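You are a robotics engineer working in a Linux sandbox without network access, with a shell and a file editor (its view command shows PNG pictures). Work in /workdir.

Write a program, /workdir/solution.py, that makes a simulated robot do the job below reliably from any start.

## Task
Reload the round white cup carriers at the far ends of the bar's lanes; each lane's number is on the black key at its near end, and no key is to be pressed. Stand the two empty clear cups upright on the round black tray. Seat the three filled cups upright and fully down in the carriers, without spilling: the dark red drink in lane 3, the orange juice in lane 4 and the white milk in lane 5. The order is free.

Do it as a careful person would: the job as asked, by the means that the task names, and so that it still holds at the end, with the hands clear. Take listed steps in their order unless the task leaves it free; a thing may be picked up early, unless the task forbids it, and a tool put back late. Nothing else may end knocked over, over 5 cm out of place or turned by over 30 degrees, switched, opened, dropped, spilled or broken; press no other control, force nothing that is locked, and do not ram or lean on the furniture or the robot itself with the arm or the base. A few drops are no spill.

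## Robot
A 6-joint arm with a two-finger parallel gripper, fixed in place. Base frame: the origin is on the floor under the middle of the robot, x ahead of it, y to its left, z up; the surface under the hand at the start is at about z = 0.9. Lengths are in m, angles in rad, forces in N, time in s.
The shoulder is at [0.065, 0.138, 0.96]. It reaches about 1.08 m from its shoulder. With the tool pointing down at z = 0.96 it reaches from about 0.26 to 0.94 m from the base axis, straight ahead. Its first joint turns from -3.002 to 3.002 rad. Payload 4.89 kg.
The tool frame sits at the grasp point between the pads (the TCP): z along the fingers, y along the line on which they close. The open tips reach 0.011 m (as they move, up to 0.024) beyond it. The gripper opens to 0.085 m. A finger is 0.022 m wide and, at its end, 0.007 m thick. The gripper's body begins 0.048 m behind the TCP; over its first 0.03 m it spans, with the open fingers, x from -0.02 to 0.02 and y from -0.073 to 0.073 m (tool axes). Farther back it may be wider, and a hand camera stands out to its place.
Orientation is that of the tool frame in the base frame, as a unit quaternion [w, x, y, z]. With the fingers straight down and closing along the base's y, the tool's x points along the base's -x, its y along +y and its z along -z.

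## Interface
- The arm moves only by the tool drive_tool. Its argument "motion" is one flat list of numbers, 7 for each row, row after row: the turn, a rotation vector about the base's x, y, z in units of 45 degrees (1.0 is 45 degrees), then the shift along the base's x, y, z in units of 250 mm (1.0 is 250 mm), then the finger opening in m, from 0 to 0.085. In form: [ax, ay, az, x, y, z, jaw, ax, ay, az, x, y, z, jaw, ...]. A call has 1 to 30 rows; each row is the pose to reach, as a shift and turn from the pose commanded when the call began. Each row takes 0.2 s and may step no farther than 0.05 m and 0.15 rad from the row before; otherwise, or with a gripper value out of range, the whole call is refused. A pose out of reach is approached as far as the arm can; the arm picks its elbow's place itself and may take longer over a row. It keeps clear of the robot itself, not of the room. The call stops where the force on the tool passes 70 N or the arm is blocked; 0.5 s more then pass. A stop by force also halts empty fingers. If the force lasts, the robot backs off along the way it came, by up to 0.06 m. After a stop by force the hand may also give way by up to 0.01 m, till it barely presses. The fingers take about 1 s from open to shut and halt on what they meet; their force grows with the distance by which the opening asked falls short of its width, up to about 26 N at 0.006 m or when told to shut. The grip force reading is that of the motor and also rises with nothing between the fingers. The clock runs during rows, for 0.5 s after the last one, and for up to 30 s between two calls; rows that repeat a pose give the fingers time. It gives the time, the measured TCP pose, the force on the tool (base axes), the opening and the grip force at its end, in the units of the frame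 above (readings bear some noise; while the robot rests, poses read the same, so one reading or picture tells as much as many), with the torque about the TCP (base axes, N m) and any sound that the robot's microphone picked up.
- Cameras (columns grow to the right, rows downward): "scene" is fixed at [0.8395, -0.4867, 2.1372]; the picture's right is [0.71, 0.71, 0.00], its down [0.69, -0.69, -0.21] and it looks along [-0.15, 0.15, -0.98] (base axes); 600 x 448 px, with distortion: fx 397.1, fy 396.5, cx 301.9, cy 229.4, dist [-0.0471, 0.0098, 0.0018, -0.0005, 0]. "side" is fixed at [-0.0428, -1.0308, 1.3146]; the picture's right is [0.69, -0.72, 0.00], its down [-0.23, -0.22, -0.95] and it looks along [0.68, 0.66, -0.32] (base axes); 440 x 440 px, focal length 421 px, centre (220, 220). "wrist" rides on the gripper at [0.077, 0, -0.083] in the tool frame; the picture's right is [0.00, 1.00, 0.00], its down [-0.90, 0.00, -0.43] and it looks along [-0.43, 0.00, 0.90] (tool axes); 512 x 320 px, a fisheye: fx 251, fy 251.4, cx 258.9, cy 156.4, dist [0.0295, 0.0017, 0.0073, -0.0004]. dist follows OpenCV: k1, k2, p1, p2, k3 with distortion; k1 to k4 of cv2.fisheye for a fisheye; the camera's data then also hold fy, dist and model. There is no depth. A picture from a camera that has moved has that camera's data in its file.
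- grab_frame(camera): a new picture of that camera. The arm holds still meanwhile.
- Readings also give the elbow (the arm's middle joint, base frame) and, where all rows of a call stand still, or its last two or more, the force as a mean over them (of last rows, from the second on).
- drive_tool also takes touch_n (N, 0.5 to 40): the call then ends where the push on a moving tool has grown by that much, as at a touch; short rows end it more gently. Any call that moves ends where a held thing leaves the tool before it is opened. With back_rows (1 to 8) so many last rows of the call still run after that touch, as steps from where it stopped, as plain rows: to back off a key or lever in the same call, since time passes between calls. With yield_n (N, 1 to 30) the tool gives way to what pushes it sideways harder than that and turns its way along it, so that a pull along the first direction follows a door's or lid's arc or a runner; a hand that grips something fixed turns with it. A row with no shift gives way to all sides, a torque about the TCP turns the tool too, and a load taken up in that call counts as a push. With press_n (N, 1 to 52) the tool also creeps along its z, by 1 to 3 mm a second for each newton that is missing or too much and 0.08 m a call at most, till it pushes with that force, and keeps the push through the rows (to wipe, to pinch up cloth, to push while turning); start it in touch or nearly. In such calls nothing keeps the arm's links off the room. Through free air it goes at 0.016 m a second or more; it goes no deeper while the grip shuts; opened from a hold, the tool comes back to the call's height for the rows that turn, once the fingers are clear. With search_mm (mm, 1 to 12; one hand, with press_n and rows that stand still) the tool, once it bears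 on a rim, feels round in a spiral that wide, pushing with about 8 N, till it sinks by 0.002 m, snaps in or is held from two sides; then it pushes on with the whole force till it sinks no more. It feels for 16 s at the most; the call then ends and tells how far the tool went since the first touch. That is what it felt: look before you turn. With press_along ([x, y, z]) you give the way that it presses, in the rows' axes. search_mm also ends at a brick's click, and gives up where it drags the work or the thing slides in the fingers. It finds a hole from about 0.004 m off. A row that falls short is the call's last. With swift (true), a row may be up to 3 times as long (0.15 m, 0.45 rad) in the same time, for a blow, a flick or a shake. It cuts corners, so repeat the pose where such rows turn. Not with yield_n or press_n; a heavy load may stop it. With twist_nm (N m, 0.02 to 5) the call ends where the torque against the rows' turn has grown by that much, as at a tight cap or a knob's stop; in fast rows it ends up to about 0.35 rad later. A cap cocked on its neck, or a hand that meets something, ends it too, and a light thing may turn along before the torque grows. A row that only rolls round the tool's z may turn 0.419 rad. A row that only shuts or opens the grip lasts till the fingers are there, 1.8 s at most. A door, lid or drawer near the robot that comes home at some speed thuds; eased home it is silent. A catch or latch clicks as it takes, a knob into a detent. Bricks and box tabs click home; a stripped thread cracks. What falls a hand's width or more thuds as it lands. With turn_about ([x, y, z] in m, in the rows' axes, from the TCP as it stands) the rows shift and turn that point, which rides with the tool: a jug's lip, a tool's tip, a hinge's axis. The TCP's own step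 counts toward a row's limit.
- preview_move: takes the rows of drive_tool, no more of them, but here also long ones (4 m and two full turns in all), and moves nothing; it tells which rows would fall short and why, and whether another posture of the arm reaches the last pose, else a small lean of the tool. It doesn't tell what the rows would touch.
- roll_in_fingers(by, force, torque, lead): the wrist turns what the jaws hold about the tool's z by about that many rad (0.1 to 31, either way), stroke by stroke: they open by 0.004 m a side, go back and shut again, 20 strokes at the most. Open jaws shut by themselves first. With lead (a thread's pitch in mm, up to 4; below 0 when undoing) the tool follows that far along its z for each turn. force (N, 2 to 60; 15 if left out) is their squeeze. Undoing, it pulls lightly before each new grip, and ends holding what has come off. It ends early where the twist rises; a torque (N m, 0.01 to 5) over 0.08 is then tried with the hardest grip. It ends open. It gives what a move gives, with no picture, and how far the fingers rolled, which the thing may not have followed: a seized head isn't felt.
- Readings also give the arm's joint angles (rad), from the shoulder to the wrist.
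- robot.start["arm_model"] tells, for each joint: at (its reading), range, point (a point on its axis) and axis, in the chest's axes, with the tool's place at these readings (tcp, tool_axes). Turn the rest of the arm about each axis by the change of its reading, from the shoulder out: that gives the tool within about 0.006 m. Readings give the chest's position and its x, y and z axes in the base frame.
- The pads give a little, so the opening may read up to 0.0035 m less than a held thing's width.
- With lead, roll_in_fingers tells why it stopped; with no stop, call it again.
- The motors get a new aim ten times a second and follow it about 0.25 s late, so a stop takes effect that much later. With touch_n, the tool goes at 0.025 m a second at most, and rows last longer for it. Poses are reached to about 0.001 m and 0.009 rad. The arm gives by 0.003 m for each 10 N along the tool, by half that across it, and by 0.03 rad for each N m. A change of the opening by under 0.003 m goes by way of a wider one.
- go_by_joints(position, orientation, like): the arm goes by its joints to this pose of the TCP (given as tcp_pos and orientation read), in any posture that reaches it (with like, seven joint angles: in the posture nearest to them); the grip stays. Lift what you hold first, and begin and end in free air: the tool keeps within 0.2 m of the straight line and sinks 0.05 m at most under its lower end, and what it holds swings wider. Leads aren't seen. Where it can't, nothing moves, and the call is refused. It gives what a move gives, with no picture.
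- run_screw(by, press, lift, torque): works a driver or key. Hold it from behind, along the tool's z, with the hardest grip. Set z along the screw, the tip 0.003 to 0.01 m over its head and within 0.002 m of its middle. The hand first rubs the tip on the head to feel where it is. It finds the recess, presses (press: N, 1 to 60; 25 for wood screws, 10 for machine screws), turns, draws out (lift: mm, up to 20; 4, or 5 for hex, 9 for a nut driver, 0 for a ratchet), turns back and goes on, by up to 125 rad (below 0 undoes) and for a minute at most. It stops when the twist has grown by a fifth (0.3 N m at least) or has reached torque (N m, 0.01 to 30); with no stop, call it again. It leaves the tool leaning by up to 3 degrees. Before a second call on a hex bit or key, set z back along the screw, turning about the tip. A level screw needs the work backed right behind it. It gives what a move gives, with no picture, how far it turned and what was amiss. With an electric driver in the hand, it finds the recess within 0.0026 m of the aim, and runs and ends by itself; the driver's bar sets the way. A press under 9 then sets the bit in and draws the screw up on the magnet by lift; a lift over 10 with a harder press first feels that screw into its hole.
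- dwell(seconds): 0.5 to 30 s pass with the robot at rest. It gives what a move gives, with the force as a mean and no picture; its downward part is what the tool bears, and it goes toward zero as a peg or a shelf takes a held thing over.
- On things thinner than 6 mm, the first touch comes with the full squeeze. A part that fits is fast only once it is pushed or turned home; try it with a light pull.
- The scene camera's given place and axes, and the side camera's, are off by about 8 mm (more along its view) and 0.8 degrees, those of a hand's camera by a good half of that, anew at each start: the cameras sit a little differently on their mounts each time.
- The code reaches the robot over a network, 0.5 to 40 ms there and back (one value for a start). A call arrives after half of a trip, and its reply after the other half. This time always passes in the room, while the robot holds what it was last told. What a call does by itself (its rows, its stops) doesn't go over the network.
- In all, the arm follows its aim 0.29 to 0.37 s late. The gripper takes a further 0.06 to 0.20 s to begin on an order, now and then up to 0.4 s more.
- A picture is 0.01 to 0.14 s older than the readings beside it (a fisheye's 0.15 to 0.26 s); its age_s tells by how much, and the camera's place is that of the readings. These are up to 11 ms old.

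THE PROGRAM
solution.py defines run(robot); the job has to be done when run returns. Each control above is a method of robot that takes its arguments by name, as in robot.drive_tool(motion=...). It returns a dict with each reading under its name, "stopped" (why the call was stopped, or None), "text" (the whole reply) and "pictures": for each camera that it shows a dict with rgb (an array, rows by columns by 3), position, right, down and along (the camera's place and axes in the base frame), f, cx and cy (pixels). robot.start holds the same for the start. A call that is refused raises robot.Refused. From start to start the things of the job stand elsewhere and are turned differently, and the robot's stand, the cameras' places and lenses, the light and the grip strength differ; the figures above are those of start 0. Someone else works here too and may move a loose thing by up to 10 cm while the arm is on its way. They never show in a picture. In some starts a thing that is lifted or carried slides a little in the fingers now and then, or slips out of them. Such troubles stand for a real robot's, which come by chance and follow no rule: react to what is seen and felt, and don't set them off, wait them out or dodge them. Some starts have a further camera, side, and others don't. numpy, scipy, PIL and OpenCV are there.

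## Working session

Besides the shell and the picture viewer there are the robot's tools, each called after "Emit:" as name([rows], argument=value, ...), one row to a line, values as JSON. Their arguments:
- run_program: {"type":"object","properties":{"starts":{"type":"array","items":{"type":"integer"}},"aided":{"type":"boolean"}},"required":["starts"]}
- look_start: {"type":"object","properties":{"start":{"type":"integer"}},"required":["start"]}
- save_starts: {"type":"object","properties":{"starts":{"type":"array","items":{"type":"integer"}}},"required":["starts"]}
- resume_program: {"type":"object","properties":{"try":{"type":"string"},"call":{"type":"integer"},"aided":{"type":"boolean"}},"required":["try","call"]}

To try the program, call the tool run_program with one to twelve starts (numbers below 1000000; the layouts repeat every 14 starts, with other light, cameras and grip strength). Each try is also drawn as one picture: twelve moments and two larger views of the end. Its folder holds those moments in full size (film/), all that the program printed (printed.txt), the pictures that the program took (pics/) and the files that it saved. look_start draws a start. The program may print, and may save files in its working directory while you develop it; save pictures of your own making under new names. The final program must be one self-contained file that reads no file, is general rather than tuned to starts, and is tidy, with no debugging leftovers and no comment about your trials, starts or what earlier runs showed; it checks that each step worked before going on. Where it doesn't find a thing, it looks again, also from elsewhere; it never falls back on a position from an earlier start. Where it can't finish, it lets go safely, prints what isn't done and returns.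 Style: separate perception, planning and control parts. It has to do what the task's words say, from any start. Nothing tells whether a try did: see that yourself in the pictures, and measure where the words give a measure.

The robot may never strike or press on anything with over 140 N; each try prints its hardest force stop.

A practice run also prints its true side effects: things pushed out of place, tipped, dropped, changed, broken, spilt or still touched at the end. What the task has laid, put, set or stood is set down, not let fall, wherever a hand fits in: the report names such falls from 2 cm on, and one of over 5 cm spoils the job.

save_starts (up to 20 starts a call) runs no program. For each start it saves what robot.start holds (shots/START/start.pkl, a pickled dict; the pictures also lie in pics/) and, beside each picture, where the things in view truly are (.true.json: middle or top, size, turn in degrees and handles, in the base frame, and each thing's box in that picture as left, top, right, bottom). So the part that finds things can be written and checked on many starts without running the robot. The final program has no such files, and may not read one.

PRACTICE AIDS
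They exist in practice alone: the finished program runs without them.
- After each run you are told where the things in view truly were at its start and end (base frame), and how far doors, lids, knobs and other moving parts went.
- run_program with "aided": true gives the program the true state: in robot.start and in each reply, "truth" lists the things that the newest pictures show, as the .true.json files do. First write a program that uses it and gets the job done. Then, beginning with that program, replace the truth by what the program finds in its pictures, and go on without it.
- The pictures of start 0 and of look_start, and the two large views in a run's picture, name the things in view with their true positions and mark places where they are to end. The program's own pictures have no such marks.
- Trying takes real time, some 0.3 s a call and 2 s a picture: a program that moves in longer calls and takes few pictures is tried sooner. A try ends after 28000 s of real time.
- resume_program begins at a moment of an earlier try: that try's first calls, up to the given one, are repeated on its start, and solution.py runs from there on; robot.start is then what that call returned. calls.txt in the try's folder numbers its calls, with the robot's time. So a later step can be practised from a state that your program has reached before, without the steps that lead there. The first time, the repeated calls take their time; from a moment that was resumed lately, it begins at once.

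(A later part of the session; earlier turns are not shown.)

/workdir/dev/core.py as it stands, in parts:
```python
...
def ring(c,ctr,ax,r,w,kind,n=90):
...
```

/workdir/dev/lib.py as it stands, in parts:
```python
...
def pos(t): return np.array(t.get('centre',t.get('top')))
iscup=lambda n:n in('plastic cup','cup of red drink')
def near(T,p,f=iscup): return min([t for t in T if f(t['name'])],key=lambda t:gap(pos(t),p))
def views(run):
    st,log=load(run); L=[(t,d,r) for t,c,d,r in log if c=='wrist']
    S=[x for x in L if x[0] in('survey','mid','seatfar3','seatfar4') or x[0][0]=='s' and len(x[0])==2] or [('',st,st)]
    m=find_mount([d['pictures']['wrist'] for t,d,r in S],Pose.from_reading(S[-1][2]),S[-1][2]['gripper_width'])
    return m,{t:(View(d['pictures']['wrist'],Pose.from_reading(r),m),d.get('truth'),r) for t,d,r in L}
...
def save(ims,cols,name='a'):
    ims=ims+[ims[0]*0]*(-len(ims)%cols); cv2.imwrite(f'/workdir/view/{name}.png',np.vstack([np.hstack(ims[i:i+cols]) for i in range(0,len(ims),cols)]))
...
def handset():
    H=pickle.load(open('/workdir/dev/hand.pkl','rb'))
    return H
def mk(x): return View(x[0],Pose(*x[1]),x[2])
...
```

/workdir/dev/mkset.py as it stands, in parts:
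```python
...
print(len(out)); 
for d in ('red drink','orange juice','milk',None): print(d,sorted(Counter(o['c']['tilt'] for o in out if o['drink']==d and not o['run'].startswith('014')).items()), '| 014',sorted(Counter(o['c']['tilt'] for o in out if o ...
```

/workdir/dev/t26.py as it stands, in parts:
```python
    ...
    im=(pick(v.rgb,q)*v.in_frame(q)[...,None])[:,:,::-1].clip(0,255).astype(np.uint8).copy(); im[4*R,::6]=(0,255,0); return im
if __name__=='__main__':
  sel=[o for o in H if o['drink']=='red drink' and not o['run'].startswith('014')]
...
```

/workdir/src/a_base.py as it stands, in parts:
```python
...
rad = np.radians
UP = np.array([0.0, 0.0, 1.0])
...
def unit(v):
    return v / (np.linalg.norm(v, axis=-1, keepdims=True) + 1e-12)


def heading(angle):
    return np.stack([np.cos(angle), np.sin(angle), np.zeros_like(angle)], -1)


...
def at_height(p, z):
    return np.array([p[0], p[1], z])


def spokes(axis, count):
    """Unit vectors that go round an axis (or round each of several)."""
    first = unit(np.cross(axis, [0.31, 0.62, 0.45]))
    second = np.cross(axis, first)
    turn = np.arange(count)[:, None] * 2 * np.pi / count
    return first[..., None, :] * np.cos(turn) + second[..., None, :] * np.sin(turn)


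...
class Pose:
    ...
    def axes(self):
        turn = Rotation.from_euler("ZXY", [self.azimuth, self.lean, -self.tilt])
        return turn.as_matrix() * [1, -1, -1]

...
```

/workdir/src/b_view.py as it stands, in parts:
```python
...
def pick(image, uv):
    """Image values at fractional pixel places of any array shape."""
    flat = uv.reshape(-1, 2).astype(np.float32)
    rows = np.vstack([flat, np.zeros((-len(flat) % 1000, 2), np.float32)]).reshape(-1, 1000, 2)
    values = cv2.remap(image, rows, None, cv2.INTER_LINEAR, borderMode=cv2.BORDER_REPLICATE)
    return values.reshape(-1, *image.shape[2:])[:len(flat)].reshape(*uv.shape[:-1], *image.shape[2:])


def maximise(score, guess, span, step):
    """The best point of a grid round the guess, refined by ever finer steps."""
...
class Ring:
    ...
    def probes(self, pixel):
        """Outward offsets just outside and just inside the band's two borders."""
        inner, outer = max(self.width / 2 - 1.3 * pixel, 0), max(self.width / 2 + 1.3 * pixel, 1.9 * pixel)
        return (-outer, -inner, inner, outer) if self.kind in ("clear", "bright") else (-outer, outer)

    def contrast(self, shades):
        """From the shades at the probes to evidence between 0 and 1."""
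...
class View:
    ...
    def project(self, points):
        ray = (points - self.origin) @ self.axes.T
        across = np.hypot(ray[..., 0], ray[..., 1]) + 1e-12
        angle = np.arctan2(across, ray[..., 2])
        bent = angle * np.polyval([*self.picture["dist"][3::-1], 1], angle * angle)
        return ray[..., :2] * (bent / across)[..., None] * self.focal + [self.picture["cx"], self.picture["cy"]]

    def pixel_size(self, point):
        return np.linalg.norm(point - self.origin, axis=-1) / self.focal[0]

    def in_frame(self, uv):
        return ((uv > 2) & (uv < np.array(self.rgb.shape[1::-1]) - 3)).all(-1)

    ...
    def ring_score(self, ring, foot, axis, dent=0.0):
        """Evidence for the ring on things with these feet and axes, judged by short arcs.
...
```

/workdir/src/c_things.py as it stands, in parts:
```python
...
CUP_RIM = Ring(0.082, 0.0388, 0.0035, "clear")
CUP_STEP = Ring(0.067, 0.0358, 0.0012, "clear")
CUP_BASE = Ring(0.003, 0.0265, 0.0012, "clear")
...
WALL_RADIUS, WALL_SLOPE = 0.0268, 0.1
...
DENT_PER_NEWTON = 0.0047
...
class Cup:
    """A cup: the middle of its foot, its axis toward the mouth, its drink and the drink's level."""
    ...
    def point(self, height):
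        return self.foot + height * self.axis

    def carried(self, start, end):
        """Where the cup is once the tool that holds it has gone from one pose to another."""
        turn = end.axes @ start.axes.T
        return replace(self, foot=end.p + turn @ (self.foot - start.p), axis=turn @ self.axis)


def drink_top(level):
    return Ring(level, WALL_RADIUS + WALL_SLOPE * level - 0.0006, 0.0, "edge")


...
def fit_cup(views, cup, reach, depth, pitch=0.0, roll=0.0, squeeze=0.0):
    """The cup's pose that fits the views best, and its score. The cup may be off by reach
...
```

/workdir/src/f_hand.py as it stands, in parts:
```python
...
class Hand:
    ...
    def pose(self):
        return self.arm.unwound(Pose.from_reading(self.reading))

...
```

View /workdir/view/a.png

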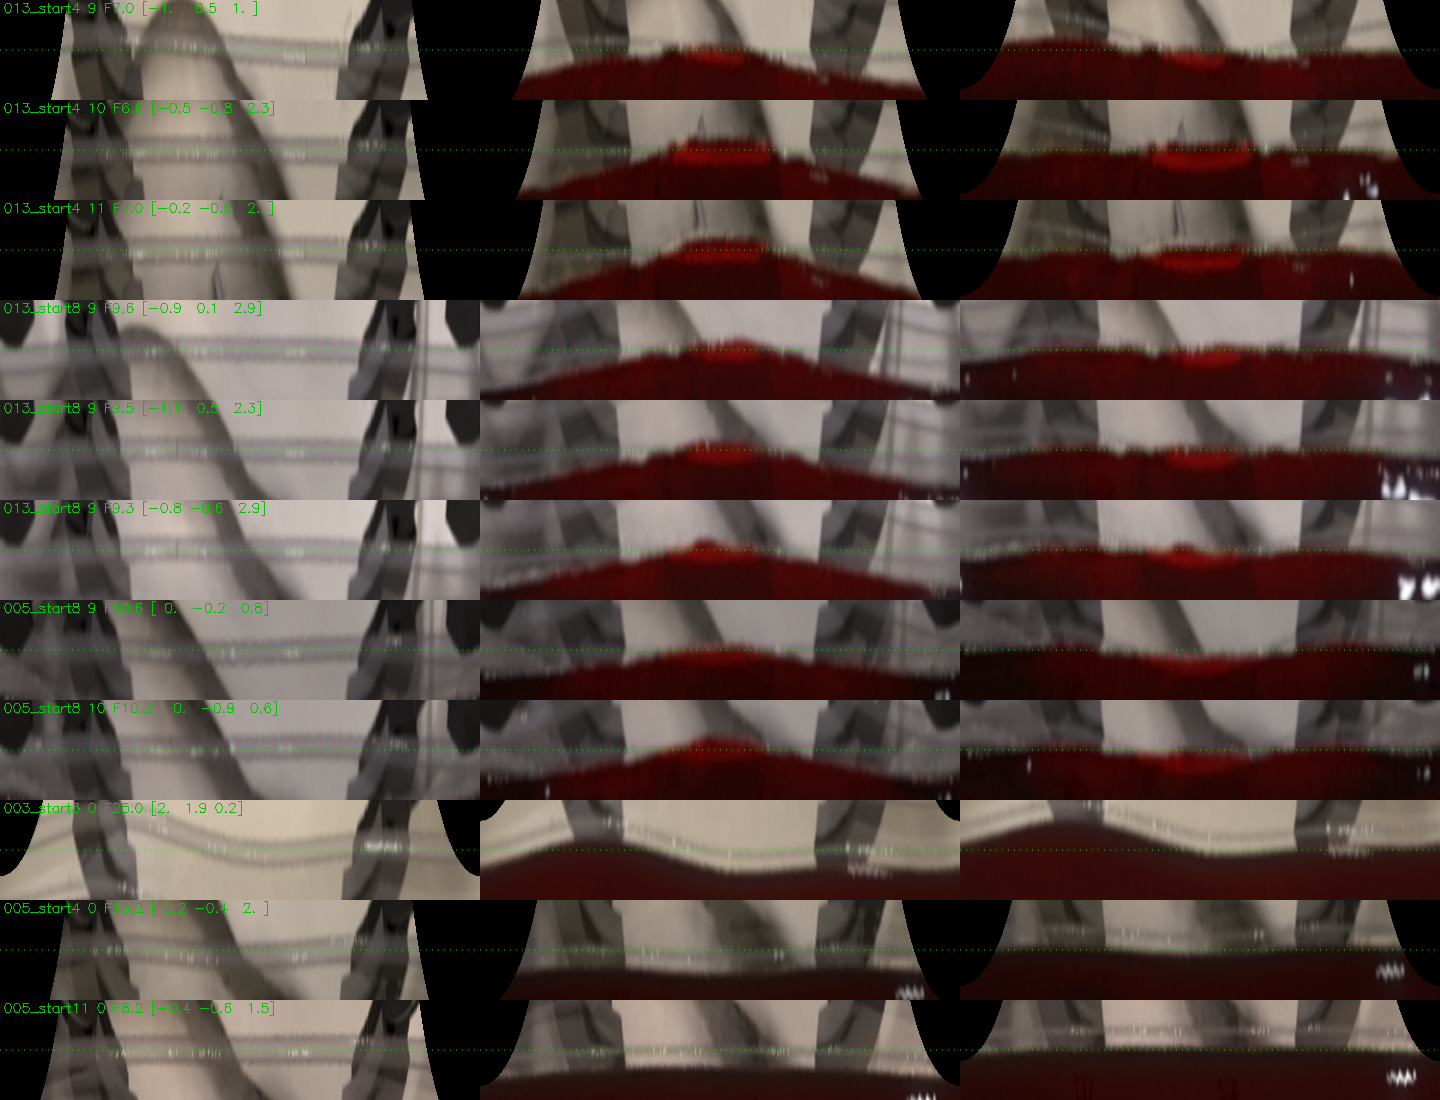

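```bash
cd /workdir/dev; cat > t27.py <<'E'
from lib import *
import sys,time
from multiprocessing import Pool
H=handset()
P=dict(R=4,power=3,fs=0.5,dsig=0.01,lsig=0.001,bulge=0.0,it=3,eh=0.15,smooth=0,arc=4)
for a in sys.argv[1:]: k,x=a.split('='); P[k]=float(x)
def outline(v,ring,foot,axis,dent,n=96):
    ways=spokes(axis,n); cl=v.pose.axes[:,1]
    ways=ways*(1+P['bulge']*dent)-dent*(1+P['bulge'])*(ways@cl)[...,None]*cl
    rise=-ring.radius*ways[...,2]/(axis[...,None,2]+WALL_SLOPE*ways[...,2])*(ring.kind=='edge')
    return v.project(foot+(ring.height+rise)[:,None]*axis+(ring.radius+WALL_SLOPE*rise)[:,None]*ways)
def normals(uv):
    n=unit((np.roll(uv,1,0)-np.roll(uv,-1,0))[:,::-1]*[1,-1]); return n*np.sign(((uv-uv.mean(0))*n).sum())
def trace(v,ring,uv,n,pixel,R):
    A=int(P['arc'])
    t=np.linspace(-R,R,int(8*R)+1)[:,None,None]
    ev=ring.contrast([pick(v.shade,uv+(t+o/pixel)*n).reshape(len(t),-1,A).mean(-1) for o in ring.probes(pixel)])
    ev=ev*v.in_frame(uv+R*n).reshape(-1,A).all(-1)
    raw=ev/(1-ev+1e-6); top=raw.max(0)
    t=t[:,:,0]; tb=t[raw.argmax(0),0]
    w=(raw-0.6*top).clip(0)*(np.abs(t-tb)<2.5)
    return (w*t).sum(0)/(w.sum(0)+1e-9), ev.max(0)
def polish(views,cup,squeeze):
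    last=views[-1]; cl=last.pose.axes[:,1]; turns=np.array([unit(np.cross(cup.axis,cl)),cl]); pivot=cup.point(.075)
    def lines(x):
        axis=unit(cup.axis+x[3:5]@turns); foot=pivot+x[:3]-.075*axis
        rings=(CUP_RIM,CUP_STEP,drink_top(cup.level+x[6]) if cup.level else CUP_BASE)
        return [(v,r,outline(v,r,foot,axis,(DENT_PER_NEWTON*squeeze+x[5])*(r is not CUP_BASE))) for v in views for r in rings],foot,axis
    x=np.zeros(7); A=int(P['arc'])
    for R in [P['R'],P['R']-1,2.5][:int(P['it'])]:
        marks=[]
        for v,r,uv in lines(x)[0]:
            n=normals(uv); off,w=trace(v,r,uv,n,v.pixel_size(pivot),R); marks.append((uv,n,off,w))
        def res(y):
            return np.concatenate([w*(((uv-uv0)*n).sum(1).reshape(-1,A).mean(1)-off) for (_,_,uv),(uv0,n,off,w) in zip(lines(y)[0],marks)]+[0.3*y[3:]/[.5,.1,P['dsig'],P['lsig']]])
        s=least_squares(res,x,loss='cauchy',f_scale=P['fs'],x_scale=[.001,.001,.001,.02,.02,.01,.001],max_nfev=30); x=s.x
    _,foot,axis=lines(x); return replace(cup,foot=foot,axis=axis,level=cup.level and cup.level+x[6]),x
def one(k):
    o=H[k]; v=mk(o['view']); v0=mk(o['pre'])
    c0=Cup(pos(o['c0'])-.041*UP,drink=o['drink'],level=None if not o['drink'] else .0675 if 'red' in o['drink'] else .058)
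    c0=fit_cup([v0],c0,.004,.003)[0]; c1,x0=polish([v0],c0,0); c0=replace(c0,level=c1.level)
    g=c0.carried(v0.pose,v.pose); g=replace(g,foot=g.foot+pos(o['c'])-g.point(.041))
    old,s=fit_cup([v],g,.006,.006,.2,.04,o['force']); new,x=polish([v],old,o['force'])
    F=np.array([heading(v.pose.azimuth),heading(v.pose.azimuth+np.pi/2),UP])
    return o['run'],o['tag'][-12:],o['drink'],o['c']['tilt'],np.degrees(old.axis@F[:2].T),np.degrees(new.axis@F[:2].T),(new.point(.041)-pos(o['c']))@F.T*1e3,x[5],x[6]*1e3,np.degrees(c1.axis@F[:2].T),c1.level,o['force']
if __name__=='__main__':
    ks=[k for k,o in enumerate(H) if o['force']<20 and (o['c']['tilt']>=4 or k%4==0)]
    with Pool(2) as p: R=p.map(one,ks)
    for d in ('red drink','orange juice','milk',None):
        r=[x for x in R if x[2]==d]; e=lambda i:np.array([np.linalg.norm(x[i])-x[3] for x in r])
        print(d,len(r),'old rms %.1f max %.1f new rms %.1f max %.1f'%(np.sqrt((e(4)**2).mean()),abs(e(4)).max(),np.sqrt((e(5)**2).mean()),abs(e(5)).max()),'pos',np.mean([x[6] for x in r],0).round(1),np.std([x[6] for x in r],0).round(1),'pre',np.mean([x[9] for x in r],0).round(1),np.std([x[9] for x in r],0).round(1))
    if 'v' in P:
        for x in R:
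            if x[2] and (x[3]>=6 or abs(np.linalg.norm(x[5])-x[3])>2.5): print(x[0],x[1],x[2][:3],x[3],x[4].round(1),x[5].round(1),x[6].round(1),'%.3f %.1f'%x[7:9],x[9].round(1),round(x[10],4),x[11])
E
time python3 t27.py v=1
```

```text
red drink 31 old rms 4.7 max 8.6 new rms 4.3 max 8.2 pos [ 0.3  0.4 -0.1] [2.2 2.2 1.6] pre [0.8 0.4] [2.1 1.1]
orange juice 26 old rms 2.1 max 4.0 new rms 1.2 max 3.1 pos [ 0.2 -0.1  0.4] [1.  1.  0.8] pre [ 0.6 -1.4] [0.9 0.7]
milk 26 old rms 2.4 max 8.6 new rms 1.3 max 2.5 pos [-0.1  0.2  0.1] [1.2 1.  0.8] pre [ 1.1 -0.4] [0.5 1. ]
None 33 old rms 1.2 max 3.8 new rms 1.4 max 6.4 pos [-0.1 -0.2  0.3] [1.4 1.  1.2] pre [-0.5 -0.6] [1.3 1.3]
013_start0 /cup_in_hand mil 6 [3.7 1.9] [ 5.1 -0.8] [-0.1  0.7 -0.2] 0.007 -0.2 [1.2 0.1] 0.0582 6.5
013_start4 /cup_in_hand red 9 [-1.3 -0.1] [3.  4.3] [ 2.1 -2.   2.6] 0.005 -1.0 [0.3 1.4] 0.0676 7.0
013_start4 /cup_in_hand red 10 [0.9 1.3] [13.8  0.8] [-2.3 -0.6  2.9] 0.006 -0.8 [0.3 1.4] 0.0676 6.6
013_start4 /cup_in_hand red 11 [-2.3 -0.4] [ 4.  -0.4] [3.2 0.1 2. ] 0.020 0.1 [0.3 1.4] 0.0676 7.0
013_start8 /cup_in_hand red 9 [-0.2  1. ] [2.5 1. ] [ 3.3  0.  -0.7] -0.022 1.2 [4.2 0.5] 0.0669 9.6
013_start8 /cup_in_hand red 9 [-0.6  0.5] [1.1 1.4] [3.5 0.2 0.1] -0.012 0.7 [4.2 0.5] 0.0669 9.5
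013_start8 /cup_in_hand red 9 [ 4.2 -0.6] [2.9 0.5] [ 2.5 -0.5 -0.1] -0.021 0.6 [4.2 0.5] 0.0669 9.3
012_start0 /cup_in_hand ora 6 [ 4.4 -0.1] [ 5.  -1.3] [-0.1  0.4  0.2] 0.021 0.5 [-0.5 -2.6] 0.0572 10.5
003_start3 over_f3 red 6 [3.4 0.5] [-2.3  0.2] [ 3.6  0.4 -2.9] -0.069 1.3 [-0.6  0.6] 0.0675 18.7
003_start3 down_f3 red 6 [-1.9  2.4] [-3.6  0. ] [ 4.1 -0.2 -3.5] -0.072 1.2 [-0.6  0.6] 0.0675 19.4
003_start3 over_f4 ora 6 [ 1.8 -1.2] [6.2 0.2] [-0.4  1.4  1.2] 0.026 0.2 [-0.  -1.6] 0.0574 11.5
003_start7 over_f3 red 1 [ 6.8 -0.7] [ 2.8 -2.2] [-1.6  1.4 -0.1] -0.029 -0.2 [-0.6 -0.1] 0.0675 17.1
003_start7 down_f4 ora 0 [ 0.  -1.3] [ 0.4 -2.6] [ 0.5  0.5 -0.3] 0.003 -0.7 [ 0.9 -0.5] 0.0581 13.7
005_start4 over_f5 mil 8 [ 6.  -1.9] [ 7.2 -0.9] [-0.4  0.3  1.8] 0.012 0.2 [ 0.6 -2. ] 0.0578 8.2
005_start4 down_f5 mil 9 [10.2 -1. ] [ 8.1 -0.5] [0.1 0.1 0.4] 0.011 0.3 [ 0.6 -2. ] 0.0578 7.7
005_start8 over_f3 red 9 [4.9 0.9] [ 1.4 -0.4] [ 3.5  0.2 -3.2] -0.031 1.6 [4.  0.1] 0.0667 10.6
005_start8 down_f3 red 10 [9.4 0.1] [ 5.5 -1.3] [ 2.1 -0.1 -1.7] -0.018 1.0 [4.  0.1] 0.0667 10.2
005_start8 over_f5 mil 7 [ 2.4 -2.1] [ 4.5 -0.2] [ 0.1 -0.4 -1. ] 0.011 1.8 [ 1.4 -1.1] 0.0581 7.0
005_start8 down_f5 mil 6 [3.2 1.1] [5.8 0.4] [-0.6 -0.3 -0.5] 0.017 -0.1 [ 1.4 -1.1] 0.0581 6.0
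014_start0 h68_b-3_leg2 red 1 [-1.3 -2.5] [-1.1  5.8] [ 1.4 -4.4 -0.4] -0.033 -1.5 [-0.7  1.5] 0.0677 8.2
014_start0 h68_b-3_back red 7 [-2.9  2.6] [-2.8  0. ] [-0.  -0.6  0.3] -0.005 0.2 [-1.6  0.6] 0.0677 7.3
014_start0 h68_b-3_down red 7 [-1.9  3.8] [-2.9  0.6] [ 0.  -1.5  1.1] 0.002 0.2 [-1.6  0.6] 0.0677 7.4
014_start0 _h76_b2_leg1 mil 8 [-7.4  1.7] [-7.9  4.1] [ 2.3 -0.6  2.1] 0.023 -0.1 [ 1.5 -0.5] 0.059 11.1
014_start0 _h76_b2_leg2 mil 9 [-6.9  6.8] [-8.8  6.5] [ 1.9 -1.4  1.1] 0.006 -1.5 [ 0.4 -1.5] 0.059 12.1
014_start0 _h76_b2_back mil 9 [-5.2  6.5] [-6.2  5.3] [ 0.9 -1.2 -0.3] 0.008 -0.6 [ 1.3 -1. ] 0.059 11.2
014_start0 _h76_b2_down mil 9 [-6.5  1.9] [-5.7  4.8] [ 1.2 -1.1 -0. ] 0.009 -0.7 [ 1.3 -1. ] 0.059 11.7
014_start3 h68_b-3_back red 7 [ 0.5 -1.4] [-0.6 -2.1] [ 0.3  3.2 -1.6] -0.027 0.6 [3.3 1. ] 0.0674 8.0
014_start3 h68_b-3_down red 7 [-0.3 -2.5] [ 1.  -1.2] [-0.8  2.  -0.7] -0.027 0.2 [3.3 1. ] 0.0674 8.2
014_start4 _h72_b0_leg1 ora 0 [ 2.9 -2.2] [3.1 0.4] [-0.5 -0.1  1. ] 0.008 1.3 [ 1.5 -0.8] 0.058 6.8
014_start8 h68_b-3_back red 5 [1.4 0.2] [-1.9 -0.7] [-2.4  0.   0.6] 0.000 1.1 [-2.  -2.3] 0.0675 12.3
014_start8 _h72_b0_back ora 7 [ 2.  -5.9] [ 1.9 -7.2] [-0.8  0.4 -0.2] 0.003 -0.5 [ 0.7 -0.8] 0.0584 6.7
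014_start8 _h72_b0_down ora 7 [ 3.9 -5.9] [ 2.6 -8.2] [-1.3  1.   0. ] 0.003 -0.4 [ 0.7 -0.8] 0.0584 6.7
014_start9 h68_b-3_back red 10 [ 1.7 -1.8] [-1.5 -1.3] [-2.7  5.1 -1.5] -0.023 0.9 [ 0.5 -0.1] 0.0679 7.0
014_start9 h68_b-3_down red 10 [2.6 1.8] [-1.3 -1.1] [-3.6  5.7 -2.1] -0.034 1.2 [ 0.5 -0.1] 0.0679 7.1
014_start11 _h76_b2_leg2 mil 7 [-2.6 -4.1] [-2.5 -5.2] [-1.6  1.6  0.1] -0.004 -2.1 [1.2 0.1] 0.0585 9.7
014_start11 _h76_b2_back mil 9 [-0.4 -0. ] [-5.6 -6.7] [-1.3  1.6 -0.5] -0.007 -0.7 [1.  0.6] 0.0585 10.0
014_start11 _h76_b2_down mil 9 [-6. -7.] [-5.7 -7.3] [-1.4  1.9 -0.3] -0.008 -0.9 [1.  0.6] 0.0585 9.9
real	0m45.094s
user	1m22.606s
sys	0m4.339s
```

```bash
cd /workdir/dev; cat > t28.py <<'E'
import t27
from t27 import *
def rimfit(k):
    o=H[k]; v=mk(o['view']); foot=pos(o['c'])-.041*UP; best=None
    for d in np.arange(-.02,.13,.01):
        x,s=maximise(lambda x:v.ring_score(CUP_RIM,foot+x,UP+0*x,d),np.zeros(3),[.002,.002,.002],[.001]*3)
        if best is None or s>best[0]: best=(s,d,x)
    return o['drink'],o['force'],o['width'],best[1],best[2][2],o['run']
if __name__=='__main__':
    ks=[k for k,o in enumerate(H) if o['c']['tilt']<=1 and not o['run'].startswith('014')]
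    with Pool(2) as p: R=p.map(rimfit,ks)
    for d in ('red drink','orange juice','milk',None):
        print(d,' '.join('%.0f:%.0f(%.0f)'%(x[1],x[3]*100,x[4]*1e3) for x in sorted([x for x in R if x[0]==d],key=lambda x:x[1])))
E
time python3 t28.py
```

```text
red drink 8:4(2) 8:-2(-1) 9:3(1) 9:5(2) 10:0(-2) 10:5(2) 10:0(-1) 11:5(2) 11:3(-0) 12:3(0) 12:4(1) 13:3(2) 13:-1(-2) 13:5(2) 13:6(3) 13:4(1) 17:5(0) 17:5(-0) 17:5(1) 20:4(-0) 25:5(0)
orange juice 7:9(4) 7:12(1) 7:5(-0) 8:1(-3) 8:5(2) 8:4(0) 9:3(0) 9:4(-0) 10:-2(-3) 10:3(0) 10:8(4) 10:10(4) 10:5(1) 10:5(1) 10:5(1) 10:5(2) 12:9(1) 12:8(3) 13:9(1) 14:1(-2) 14:6(-0) 14:5(-0)
milk 6:8(3) 6:-2(-1) 7:2(-1) 7:2(-1) 9:6(2) 9:6(1) 9:5(1) 9:4(1) 9:5(2) 9:3(2) 10:4(0) 10:9(5) 10:6(2) 10:3(0) 10:5(1) 10:-2(-3) 10:12(2) 12:4(1) 12:3(2) 12:5(1) 13:6(-0) 14:6(-1) 14:2(-2) 15:12(5) 15:10(3) 15:10(1) 15:10(5) 15:9(1) 16:10(2)
None 4:2(1) 5:3(0) 6:7(1) 7:8(2) 7:3(-1) 7:3(1) 7:5(2) 7:3(0) 7:5(0) 7:4(2) 8:3(1) 8:7(1) 8:5(3) 8:3(1) 8:3(-0) 8:4(2) 8:6(2) 8:4(0) 8:3(1) 8:9(5) 9:4(0) 9:3(0) 9:4(0) 9:8(3) 9:4(-1) 9:3(0) 9:5(-0) 9:4(1) 9:4(0) 9:4(2) 9:4(2) 9:4(-0) 9:4(1) 10:4(2) 10:8(1) 10:6(3) 10:8(-0) 10:4(1) 10:6(2) 10:6(2) 10:5(2) 10:8(1) 10:7(1) 11:9(1) 11:7(1) 11:7(1) 11:7(0) 12:4(-1) 13:4(-2) 13:7(2) 13:12(2) 13:5(-0) 13:6(1) 14:5(-0) 15:8(1) 15:7(0) 16:7(1)
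real	0m11.695s
user	0m21.707s
sys	0m0.200s
```

```bash
cd /workdir/dev; cat > t29.py <<'E'
import t27
from t27 import *
def harm(v,ring,cup,dent):
    uv=outline(v,ring,cup.foot,cup.axis,dent); n=normals(uv); px=v.pixel_size(cup.point(ring.height))
    off,w=trace(v,ring,uv,n,px,4.5)
    ways=spokes(cup.axis,96).reshape(-1,4,3).mean(1); f=heading(v.pose.azimuth); a=np.arctan2(ways@np.cross(UP,f),ways@f)
    uv2=outline(v,replace(ring,radius=ring.radius+.001),cup.foot,cup.axis,dent); k=((uv2-uv)*n).sum(1).reshape(-1,4).mean(1)
    y=off/k-dent*ring.radius*1e3*np.sin(a)**2
    A=np.c_[np.ones(24),np.cos(a),np.sin(a),np.cos(2*a)]
    s=least_squares(lambda x:np.r_[w*(A@x-y),.02*x],np.zeros(4),loss='cauchy',f_scale=.15)
    return s.x
def f(k):
    o=H[k]; v=mk(o['view']); v0=mk(o['pre'])
    c0=Cup(pos(o['c0'])-.041*UP,drink=o['drink'],level=None if not o['drink'] else .0675 if 'red' in o['drink'] else .058)
    c0=fit_cup([v0],c0,.004,.003)[0]; c0=replace(c0,foot=at_height(c0.foot,pos(o['c0'])[2]-.041))
    g=c0.carried(v0.pose,v.pose); g=Cup(at_height(g.foot,pos(o['c'])[2]-.041),drink=c0.drink,level=c0.level)
    g2=fit_cup([v],g,.006,.0001,0,0,o['force']*.7)[0]
    rings=(CUP_RIM,CUP_STEP,drink_top(c0.level) if c0.level else CUP_BASE)
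    return o['drink'],o['force'],o['width'],np.array([harm(v0,r,c0,0) for r in rings]),np.array([harm(v,r,g2,DENT_PER_NEWTON*o['force']*.8*(r is not CUP_BASE)) for r in rings])
if __name__=='__main__':
    ks=[k for k,o in enumerate(H) if o['c']['tilt']<=1 and not o['run'].startswith('014')]
    with Pool(2) as p: R=p.map(f,ks)
    for d in ('red drink','orange juice','milk',None):
        r=[x for x in R if x[0]==d]; print(d,'pre',np.median([x[3] for x in r],0).round(2).tolist())
        for lo,hi in ((4,8.5),(8.5,11),(11,14),(14,21)):
            q=[x for x in r if lo<=x[1]<hi]
            if q: print('  F%.1f w%.4f n%d'%(np.mean([x[1] for x in q]),np.mean([x[2] for x in q]),len(q)),np.median([x[4]-x[3] for x in q],0).round(2).tolist())
E
time python3 t29.py
```

```text
red drink pre [[0.46, -0.09, 0.01, 0.01], [-0.19, -0.0, -0.09, 0.12], [0.32, -0.14, -0.05, 0.04]]
  F8.2 w0.0710 n2 [[-0.54, -0.68, -0.13, 0.84], [0.04, -0.25, -0.29, 0.39], [-0.59, -0.23, -0.18, 0.48]]
  F9.8 w0.0705 n6 [[-0.96, 0.05, -0.04, 0.65], [-0.15, -0.03, 0.02, 0.47], [-0.68, -0.21, 0.01, 0.54]]
  F12.5 w0.0700 n8 [[-0.66, -0.22, -0.18, 0.89], [-1.06, 0.12, 0.17, 0.02], [-0.77, 0.07, -0.14, 0.62]]
  F17.8 w0.0696 n4 [[-1.1, -0.18, 0.06, 0.96], [-0.88, 0.2, 0.42, 0.68], [-0.95, -0.1, 0.17, 0.73]]
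orange juice pre [[0.55, -0.09, 0.01, -0.01], [-0.06, -0.02, 0.02, 0.06], [0.06, -0.1, 0.01, -0.01]]
  F7.3 w0.0698 n5 [[-1.04, -0.21, -0.02, 0.98], [-0.85, 0.17, -0.21, 0.6], [-0.77, -0.05, 0.05, 0.64]]
  F9.6 w0.0702 n11 [[-1.04, -0.05, -0.16, 0.99], [-0.96, 0.01, -0.23, 0.84], [-0.81, 0.06, -0.08, 0.72]]
  F13.2 w0.0685 n6 [[-1.31, -0.02, 0.12, 1.17], [-1.31, 0.15, -0.46, 1.11], [-1.16, 0.15, 0.11, 0.99]]
milk pre [[0.59, -0.05, 0.05, -0.01], [-0.02, 0.0, 0.07, 0.02], [0.22, 0.06, 0.13, -0.05]]
  F6.3 w0.0701 n4 [[-0.81, -0.19, -0.02, 0.95], [-0.75, 0.17, -0.04, 0.67], [-0.7, 0.09, 0.06, 0.55]]
  F9.4 w0.0700 n13 [[-0.71, -0.29, -0.09, 1.08], [-0.9, -0.04, -0.2, 0.85], [-0.78, -0.06, -0.0, 0.63]]
  F12.7 w0.0694 n6 [[-1.39, -0.13, -0.19, 1.07], [-1.24, -0.02, -0.4, 1.11], [-0.88, 0.05, -0.03, 0.88]]
  F15.0 w0.0675 n6 [[-1.09, -0.47, -0.4, 1.88], [-1.57, 0.26, -0.01, 1.45], [-1.29, 0.2, 0.35, 1.14]]
None pre [[0.34, -0.36, -0.02, 0.08], [-0.14, -0.03, 0.02, 0.01], [0.34, 1.37, 0.3, 0.67]]
  F7.2 w0.0696 n19 [[-0.79, 0.39, 0.11, 0.74], [-0.7, 0.07, -0.02, 0.73], [-0.9, -2.0, -0.01, -0.14]]
  F9.4 w0.0696 n25 [[-0.85, 0.23, 0.1, 0.99], [-0.74, 0.18, 0.14, 0.86], [-0.54, -0.86, -0.39, -0.41]]
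  F12.4 w0.0682 n10 [[-1.27, -0.02, 0.27, 1.1], [-1.1, 0.08, 0.29, 1.07], [-0.92, -0.51, 0.05, 0.18]]
  F15.2 w0.0687 n3 [[-1.32, -0.14, -0.19, 1.51], [-0.8, 0.04, -0.66, 1.19], [0.01, 0.82, -0.38, 0.11]]
real	0m8.645s
user	0m15.275s
sys	0m1.006s
```

```bash
cd /workdir/dev; python3 - <<'E'
s=open('t27.py').read()
s=s.replace("def outline(","CUP_RIM=replace(CUP_RIM,radius=P.get('rr',.0393))\ndef outline(",1)
s=s.replace("rings=(CUP_RIM,CUP_STEP,drink_top(cup.level+x[6]) if cup.level else CUP_BASE)","rings=(CUP_RIM,CUP_STEP,drink_top(cup.level+x[6]) if cup.level else CUP_BASE)\n        if cup.level and cup.level>.063 and not P.get('step'): rings=rings[::2]")
s=s.replace("(DENT_PER_NEWTON*squeeze+x[5])","(squeeze+x[5])")
s=s.replace("new,x=polish([v],old,o['force'])","new,x=polish([v],old,max(.0738-o['width'],0)/.0786)")
open('t27.py','w').write(s)
E
python3 t27.py v=1 dsig=0.005 lsig=0.0005| grep -v '^014'
```

```text
red drink 31 old rms 4.7 max 9.2 new rms 3.1 max 6.8 pos [-0.1  0.7 -0.9] [2.9 3.  1.4] pre [1.7 0. ] [2.3 1.1]
orange juice 26 old rms 2.3 max 4.6 new rms 0.9 max 2.2 pos [ 0.5 -0.4 -0.2] [0.8 0.9 0.6] pre [-0.5 -0.1] [0.4 0.6]
milk 26 old rms 2.5 max 8.6 new rms 1.3 max 3.2 pos [ 0.2  0.  -0.7] [1.  1.  0.7] pre [-0.5  0.4] [0.2 0.3]
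None 33 old rms 1.2 max 3.8 new rms 1.3 max 5.2 pos [-0.1 -0.2 -0.2] [1.3 1.  1. ] pre [-0.7 -0.5] [1.1 1.3]
013_start0 /cup_in_hand mil 6 [3.7 1.9] [3.6 1.6] [ 0.3 -0.4 -0.8] -0.015 0.0 [-0.5  0.6] 0.0588 6.5
013_start4 /cup_in_hand red 9 [-1.3 -0.1] [8.1 2.8] [-0.4 -1.3  1.1] -0.000 -0.8 [1.8 0.4] 0.0682 7.0
013_start4 /cup_in_hand red 10 [1.2 1.6] [12.9  1.3] [-2.  -0.8  1.5] 0.004 -0.5 [1.8 0.4] 0.0682 6.6
013_start4 /cup_in_hand red 11 [-1.8 -0.4] [12.2  0. ] [-0.9 -0.2  0.9] 0.005 -0.6 [1.8 0.4] 0.0682 7.0
013_start8 /cup_in_hand red 9 [1. 1.] [ 5.8 -0.2] [ 1.5  0.6 -0.5] -0.010 0.3 [-1.3  0.5] 0.0682 9.6
013_start8 /cup_in_hand red 9 [-0.3  0.5] [ 6.9 -0.6] [ 0.7  1.2 -0.4] -0.005 0.0 [-1.3  0.5] 0.0682 9.5
013_start8 /cup_in_hand red 9 [2.8 3.1] [ 2.4 -0.9] [ 2.8  0.2 -1.5] -0.021 0.1 [-1.3  0.5] 0.0682 9.3
012_start0 /cup_in_hand ora 6 [4.7 0.2] [ 4.7 -0.7] [ 0.2  0.1 -0.7] -0.012 0.2 [-1.1 -0.4] 0.0579 10.5
003_start3 over_f3 red 6 [3.4 0.8] [-1.   0.5] [ 2.8  0.3 -3.2] -0.049 1.0 [0.  1.1] 0.0682 18.7
003_start3 down_f3 red 6 [2.4 2.1] [-3.6  0.5] [ 4.3 -0.5 -4.4] -0.054 1.2 [0.  1.1] 0.0682 19.4
003_start3 over_f4 ora 6 [ 1.8 -1.2] [4.1 2. ] [0.1 0.7 0.8] -0.010 0.4 [-0.8 -0.1] 0.0581 11.5
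005_start4 over_f5 mil 8 [ 6.  -1.9] [ 5.5 -0.9] [0.2 0.3 0.9] -0.007 0.5 [-0.8  0.4] 0.0583 8.2
005_start4 down_f5 mil 9 [10.2 -1.5] [ 7.  -0.7] [ 0.5  0.2 -0.6] -0.027 0.5 [-0.8  0.4] 0.0583 7.7
005_start8 over_f3 red 9 [4.6 0.9] [ 3.3 -0.7] [ 2.5  0.3 -3.4] -0.019 0.5 [-0.   0.4] 0.068 10.6
005_start8 down_f3 red 10 [ 9.4 -1.6] [ 8.5 -1.2] [ 0.7 -0.1 -1.4] -0.008 -0.5 [-0.   0.4] 0.068 10.2
005_start8 over_f5 mil 7 [ 2.4 -2.1] [ 3.8 -0.1] [ 0.6 -0.4 -2.2] -0.013 1.8 [-0.3  0.1] 0.0589 7.0
005_start8 down_f5 mil 6 [3.2 1.1] [5.3 0.6] [-0.3 -0.4 -1.7] -0.013 0.1 [-0.3  0.1] 0.0589 6.0
```

```bash
cd /workdir/dev; python3 - <<'E'
s=open('t27.py').read()
s=s.replace("    _,foot,axis=lines(x);","    global DBG; DBG=(marks,lines(x)[0])\n    _,foot,axis=lines(x);")
open('t27.py','w').write(s)
E
cat > t30.py <<'E'
import t27
from t27 import *
ims=[]
for k,o in enumerate(H):
    if o['drink']=='red drink' and o['run'] in('003_start3','005_start8','013_start8') and o['c']['tilt']>=6 and len(ims)<6:
        r=one(k); marks,L=t27.DBG; v=L[0][0]
        c=L[0][2].mean(0); K=2.0; A=np.array([[K,0,250-K*c[0]],[0,K,250-K*c[1]]]); im=cv2.warpAffine(v.picture['rgb'][:,:,::-1],A,(500,460),flags=cv2.INTER_CUBIC)
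        for (uv,n,off,w),(_,_,fin) in zip(marks,L):
            for u in fin[::2]: im[tuple((A@np.r_[u,1]).round().astype(int).clip(0,459)[::-1])]=(255,0,0)
            q=(uv+np.repeat(off,4)[:,None]*n).reshape(-1,4,2)[:,1]
            for u,ww in zip(q,w):
                if ww>.05: cv2.circle(im,tuple((A@np.r_[u,1]).round().astype(int)),1+int(ww*3),(0,255,0),1)
        cv2.putText(im,f"{o['run']} {o['c']['tilt']} {r[5].round(1)}",(3,12),0,.45,(0,140,0),1); ims.append(im)
save(ims,3)
E
python3 t30.py dsig=0.005 lsig=0.0005
```

```text
(no output)
```

View /workdir/view/a.png

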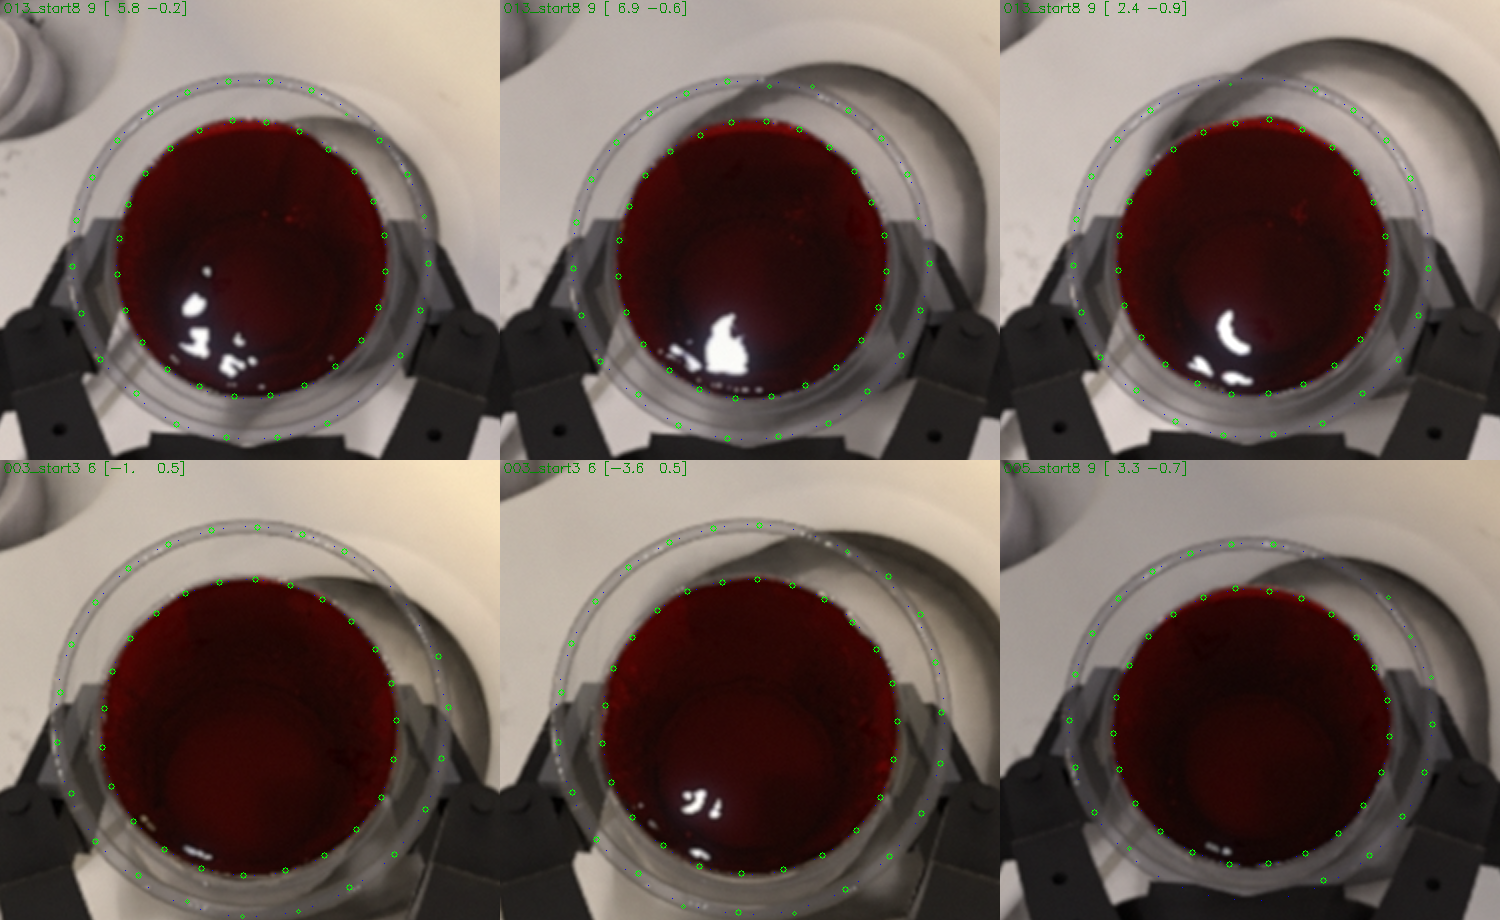

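```bash
cd /workdir/dev; cat > t31.py <<'E'
from lib import *
H=handset(); ims=[]
sel=[o for o in H if o['drink']=='red drink' and not o['run'].startswith('014') and o['tag'][:4]!='lift']
for o in [o for o in sel if o['c']['tilt']>=6][::2]+[o for o in sel if o['c']['tilt']<6][::3]:
    v=mk(o['view']); f=heading(v.pose.azimuth); p=rad(o['c']['tilt']); ax=np.cos(p)*UP+np.sin(p)*f; foot=pos(o['c'])-.041*ax
    c=v.project(foot+.067*ax); K=1.9; A=np.array([[K,0,180-K*c[0]],[0,K,180-K*c[1]]])
    R=np.log(cv2.GaussianBlur(v.rgb[...,0],(0,0),1.0)+4); im=cv2.warpAffine(R,A,(360,360),flags=cv2.INTER_CUBIC); m=np.median(im[130:230,130:230])
    im=cv2.cvtColor((128+(im-m)*350).clip(0,255).astype(np.uint8),cv2.COLOR_GRAY2BGR)
    for u in v.project(foot+.003*ax+.0265*spokes(ax,12)): cv2.circle(im,tuple((A@np.r_[u,1]).round().astype(int)),1,(0,255,0),-1)
    cv2.putText(im,f"{o['run']} {o['c']['tilt']} {np.exp(m):.0f}",(3,12),0,.45,(0,140,0),1); ims.append(im)
save(ims[:12],4)
E
python3 t31.py
```

```text
(no output)
```

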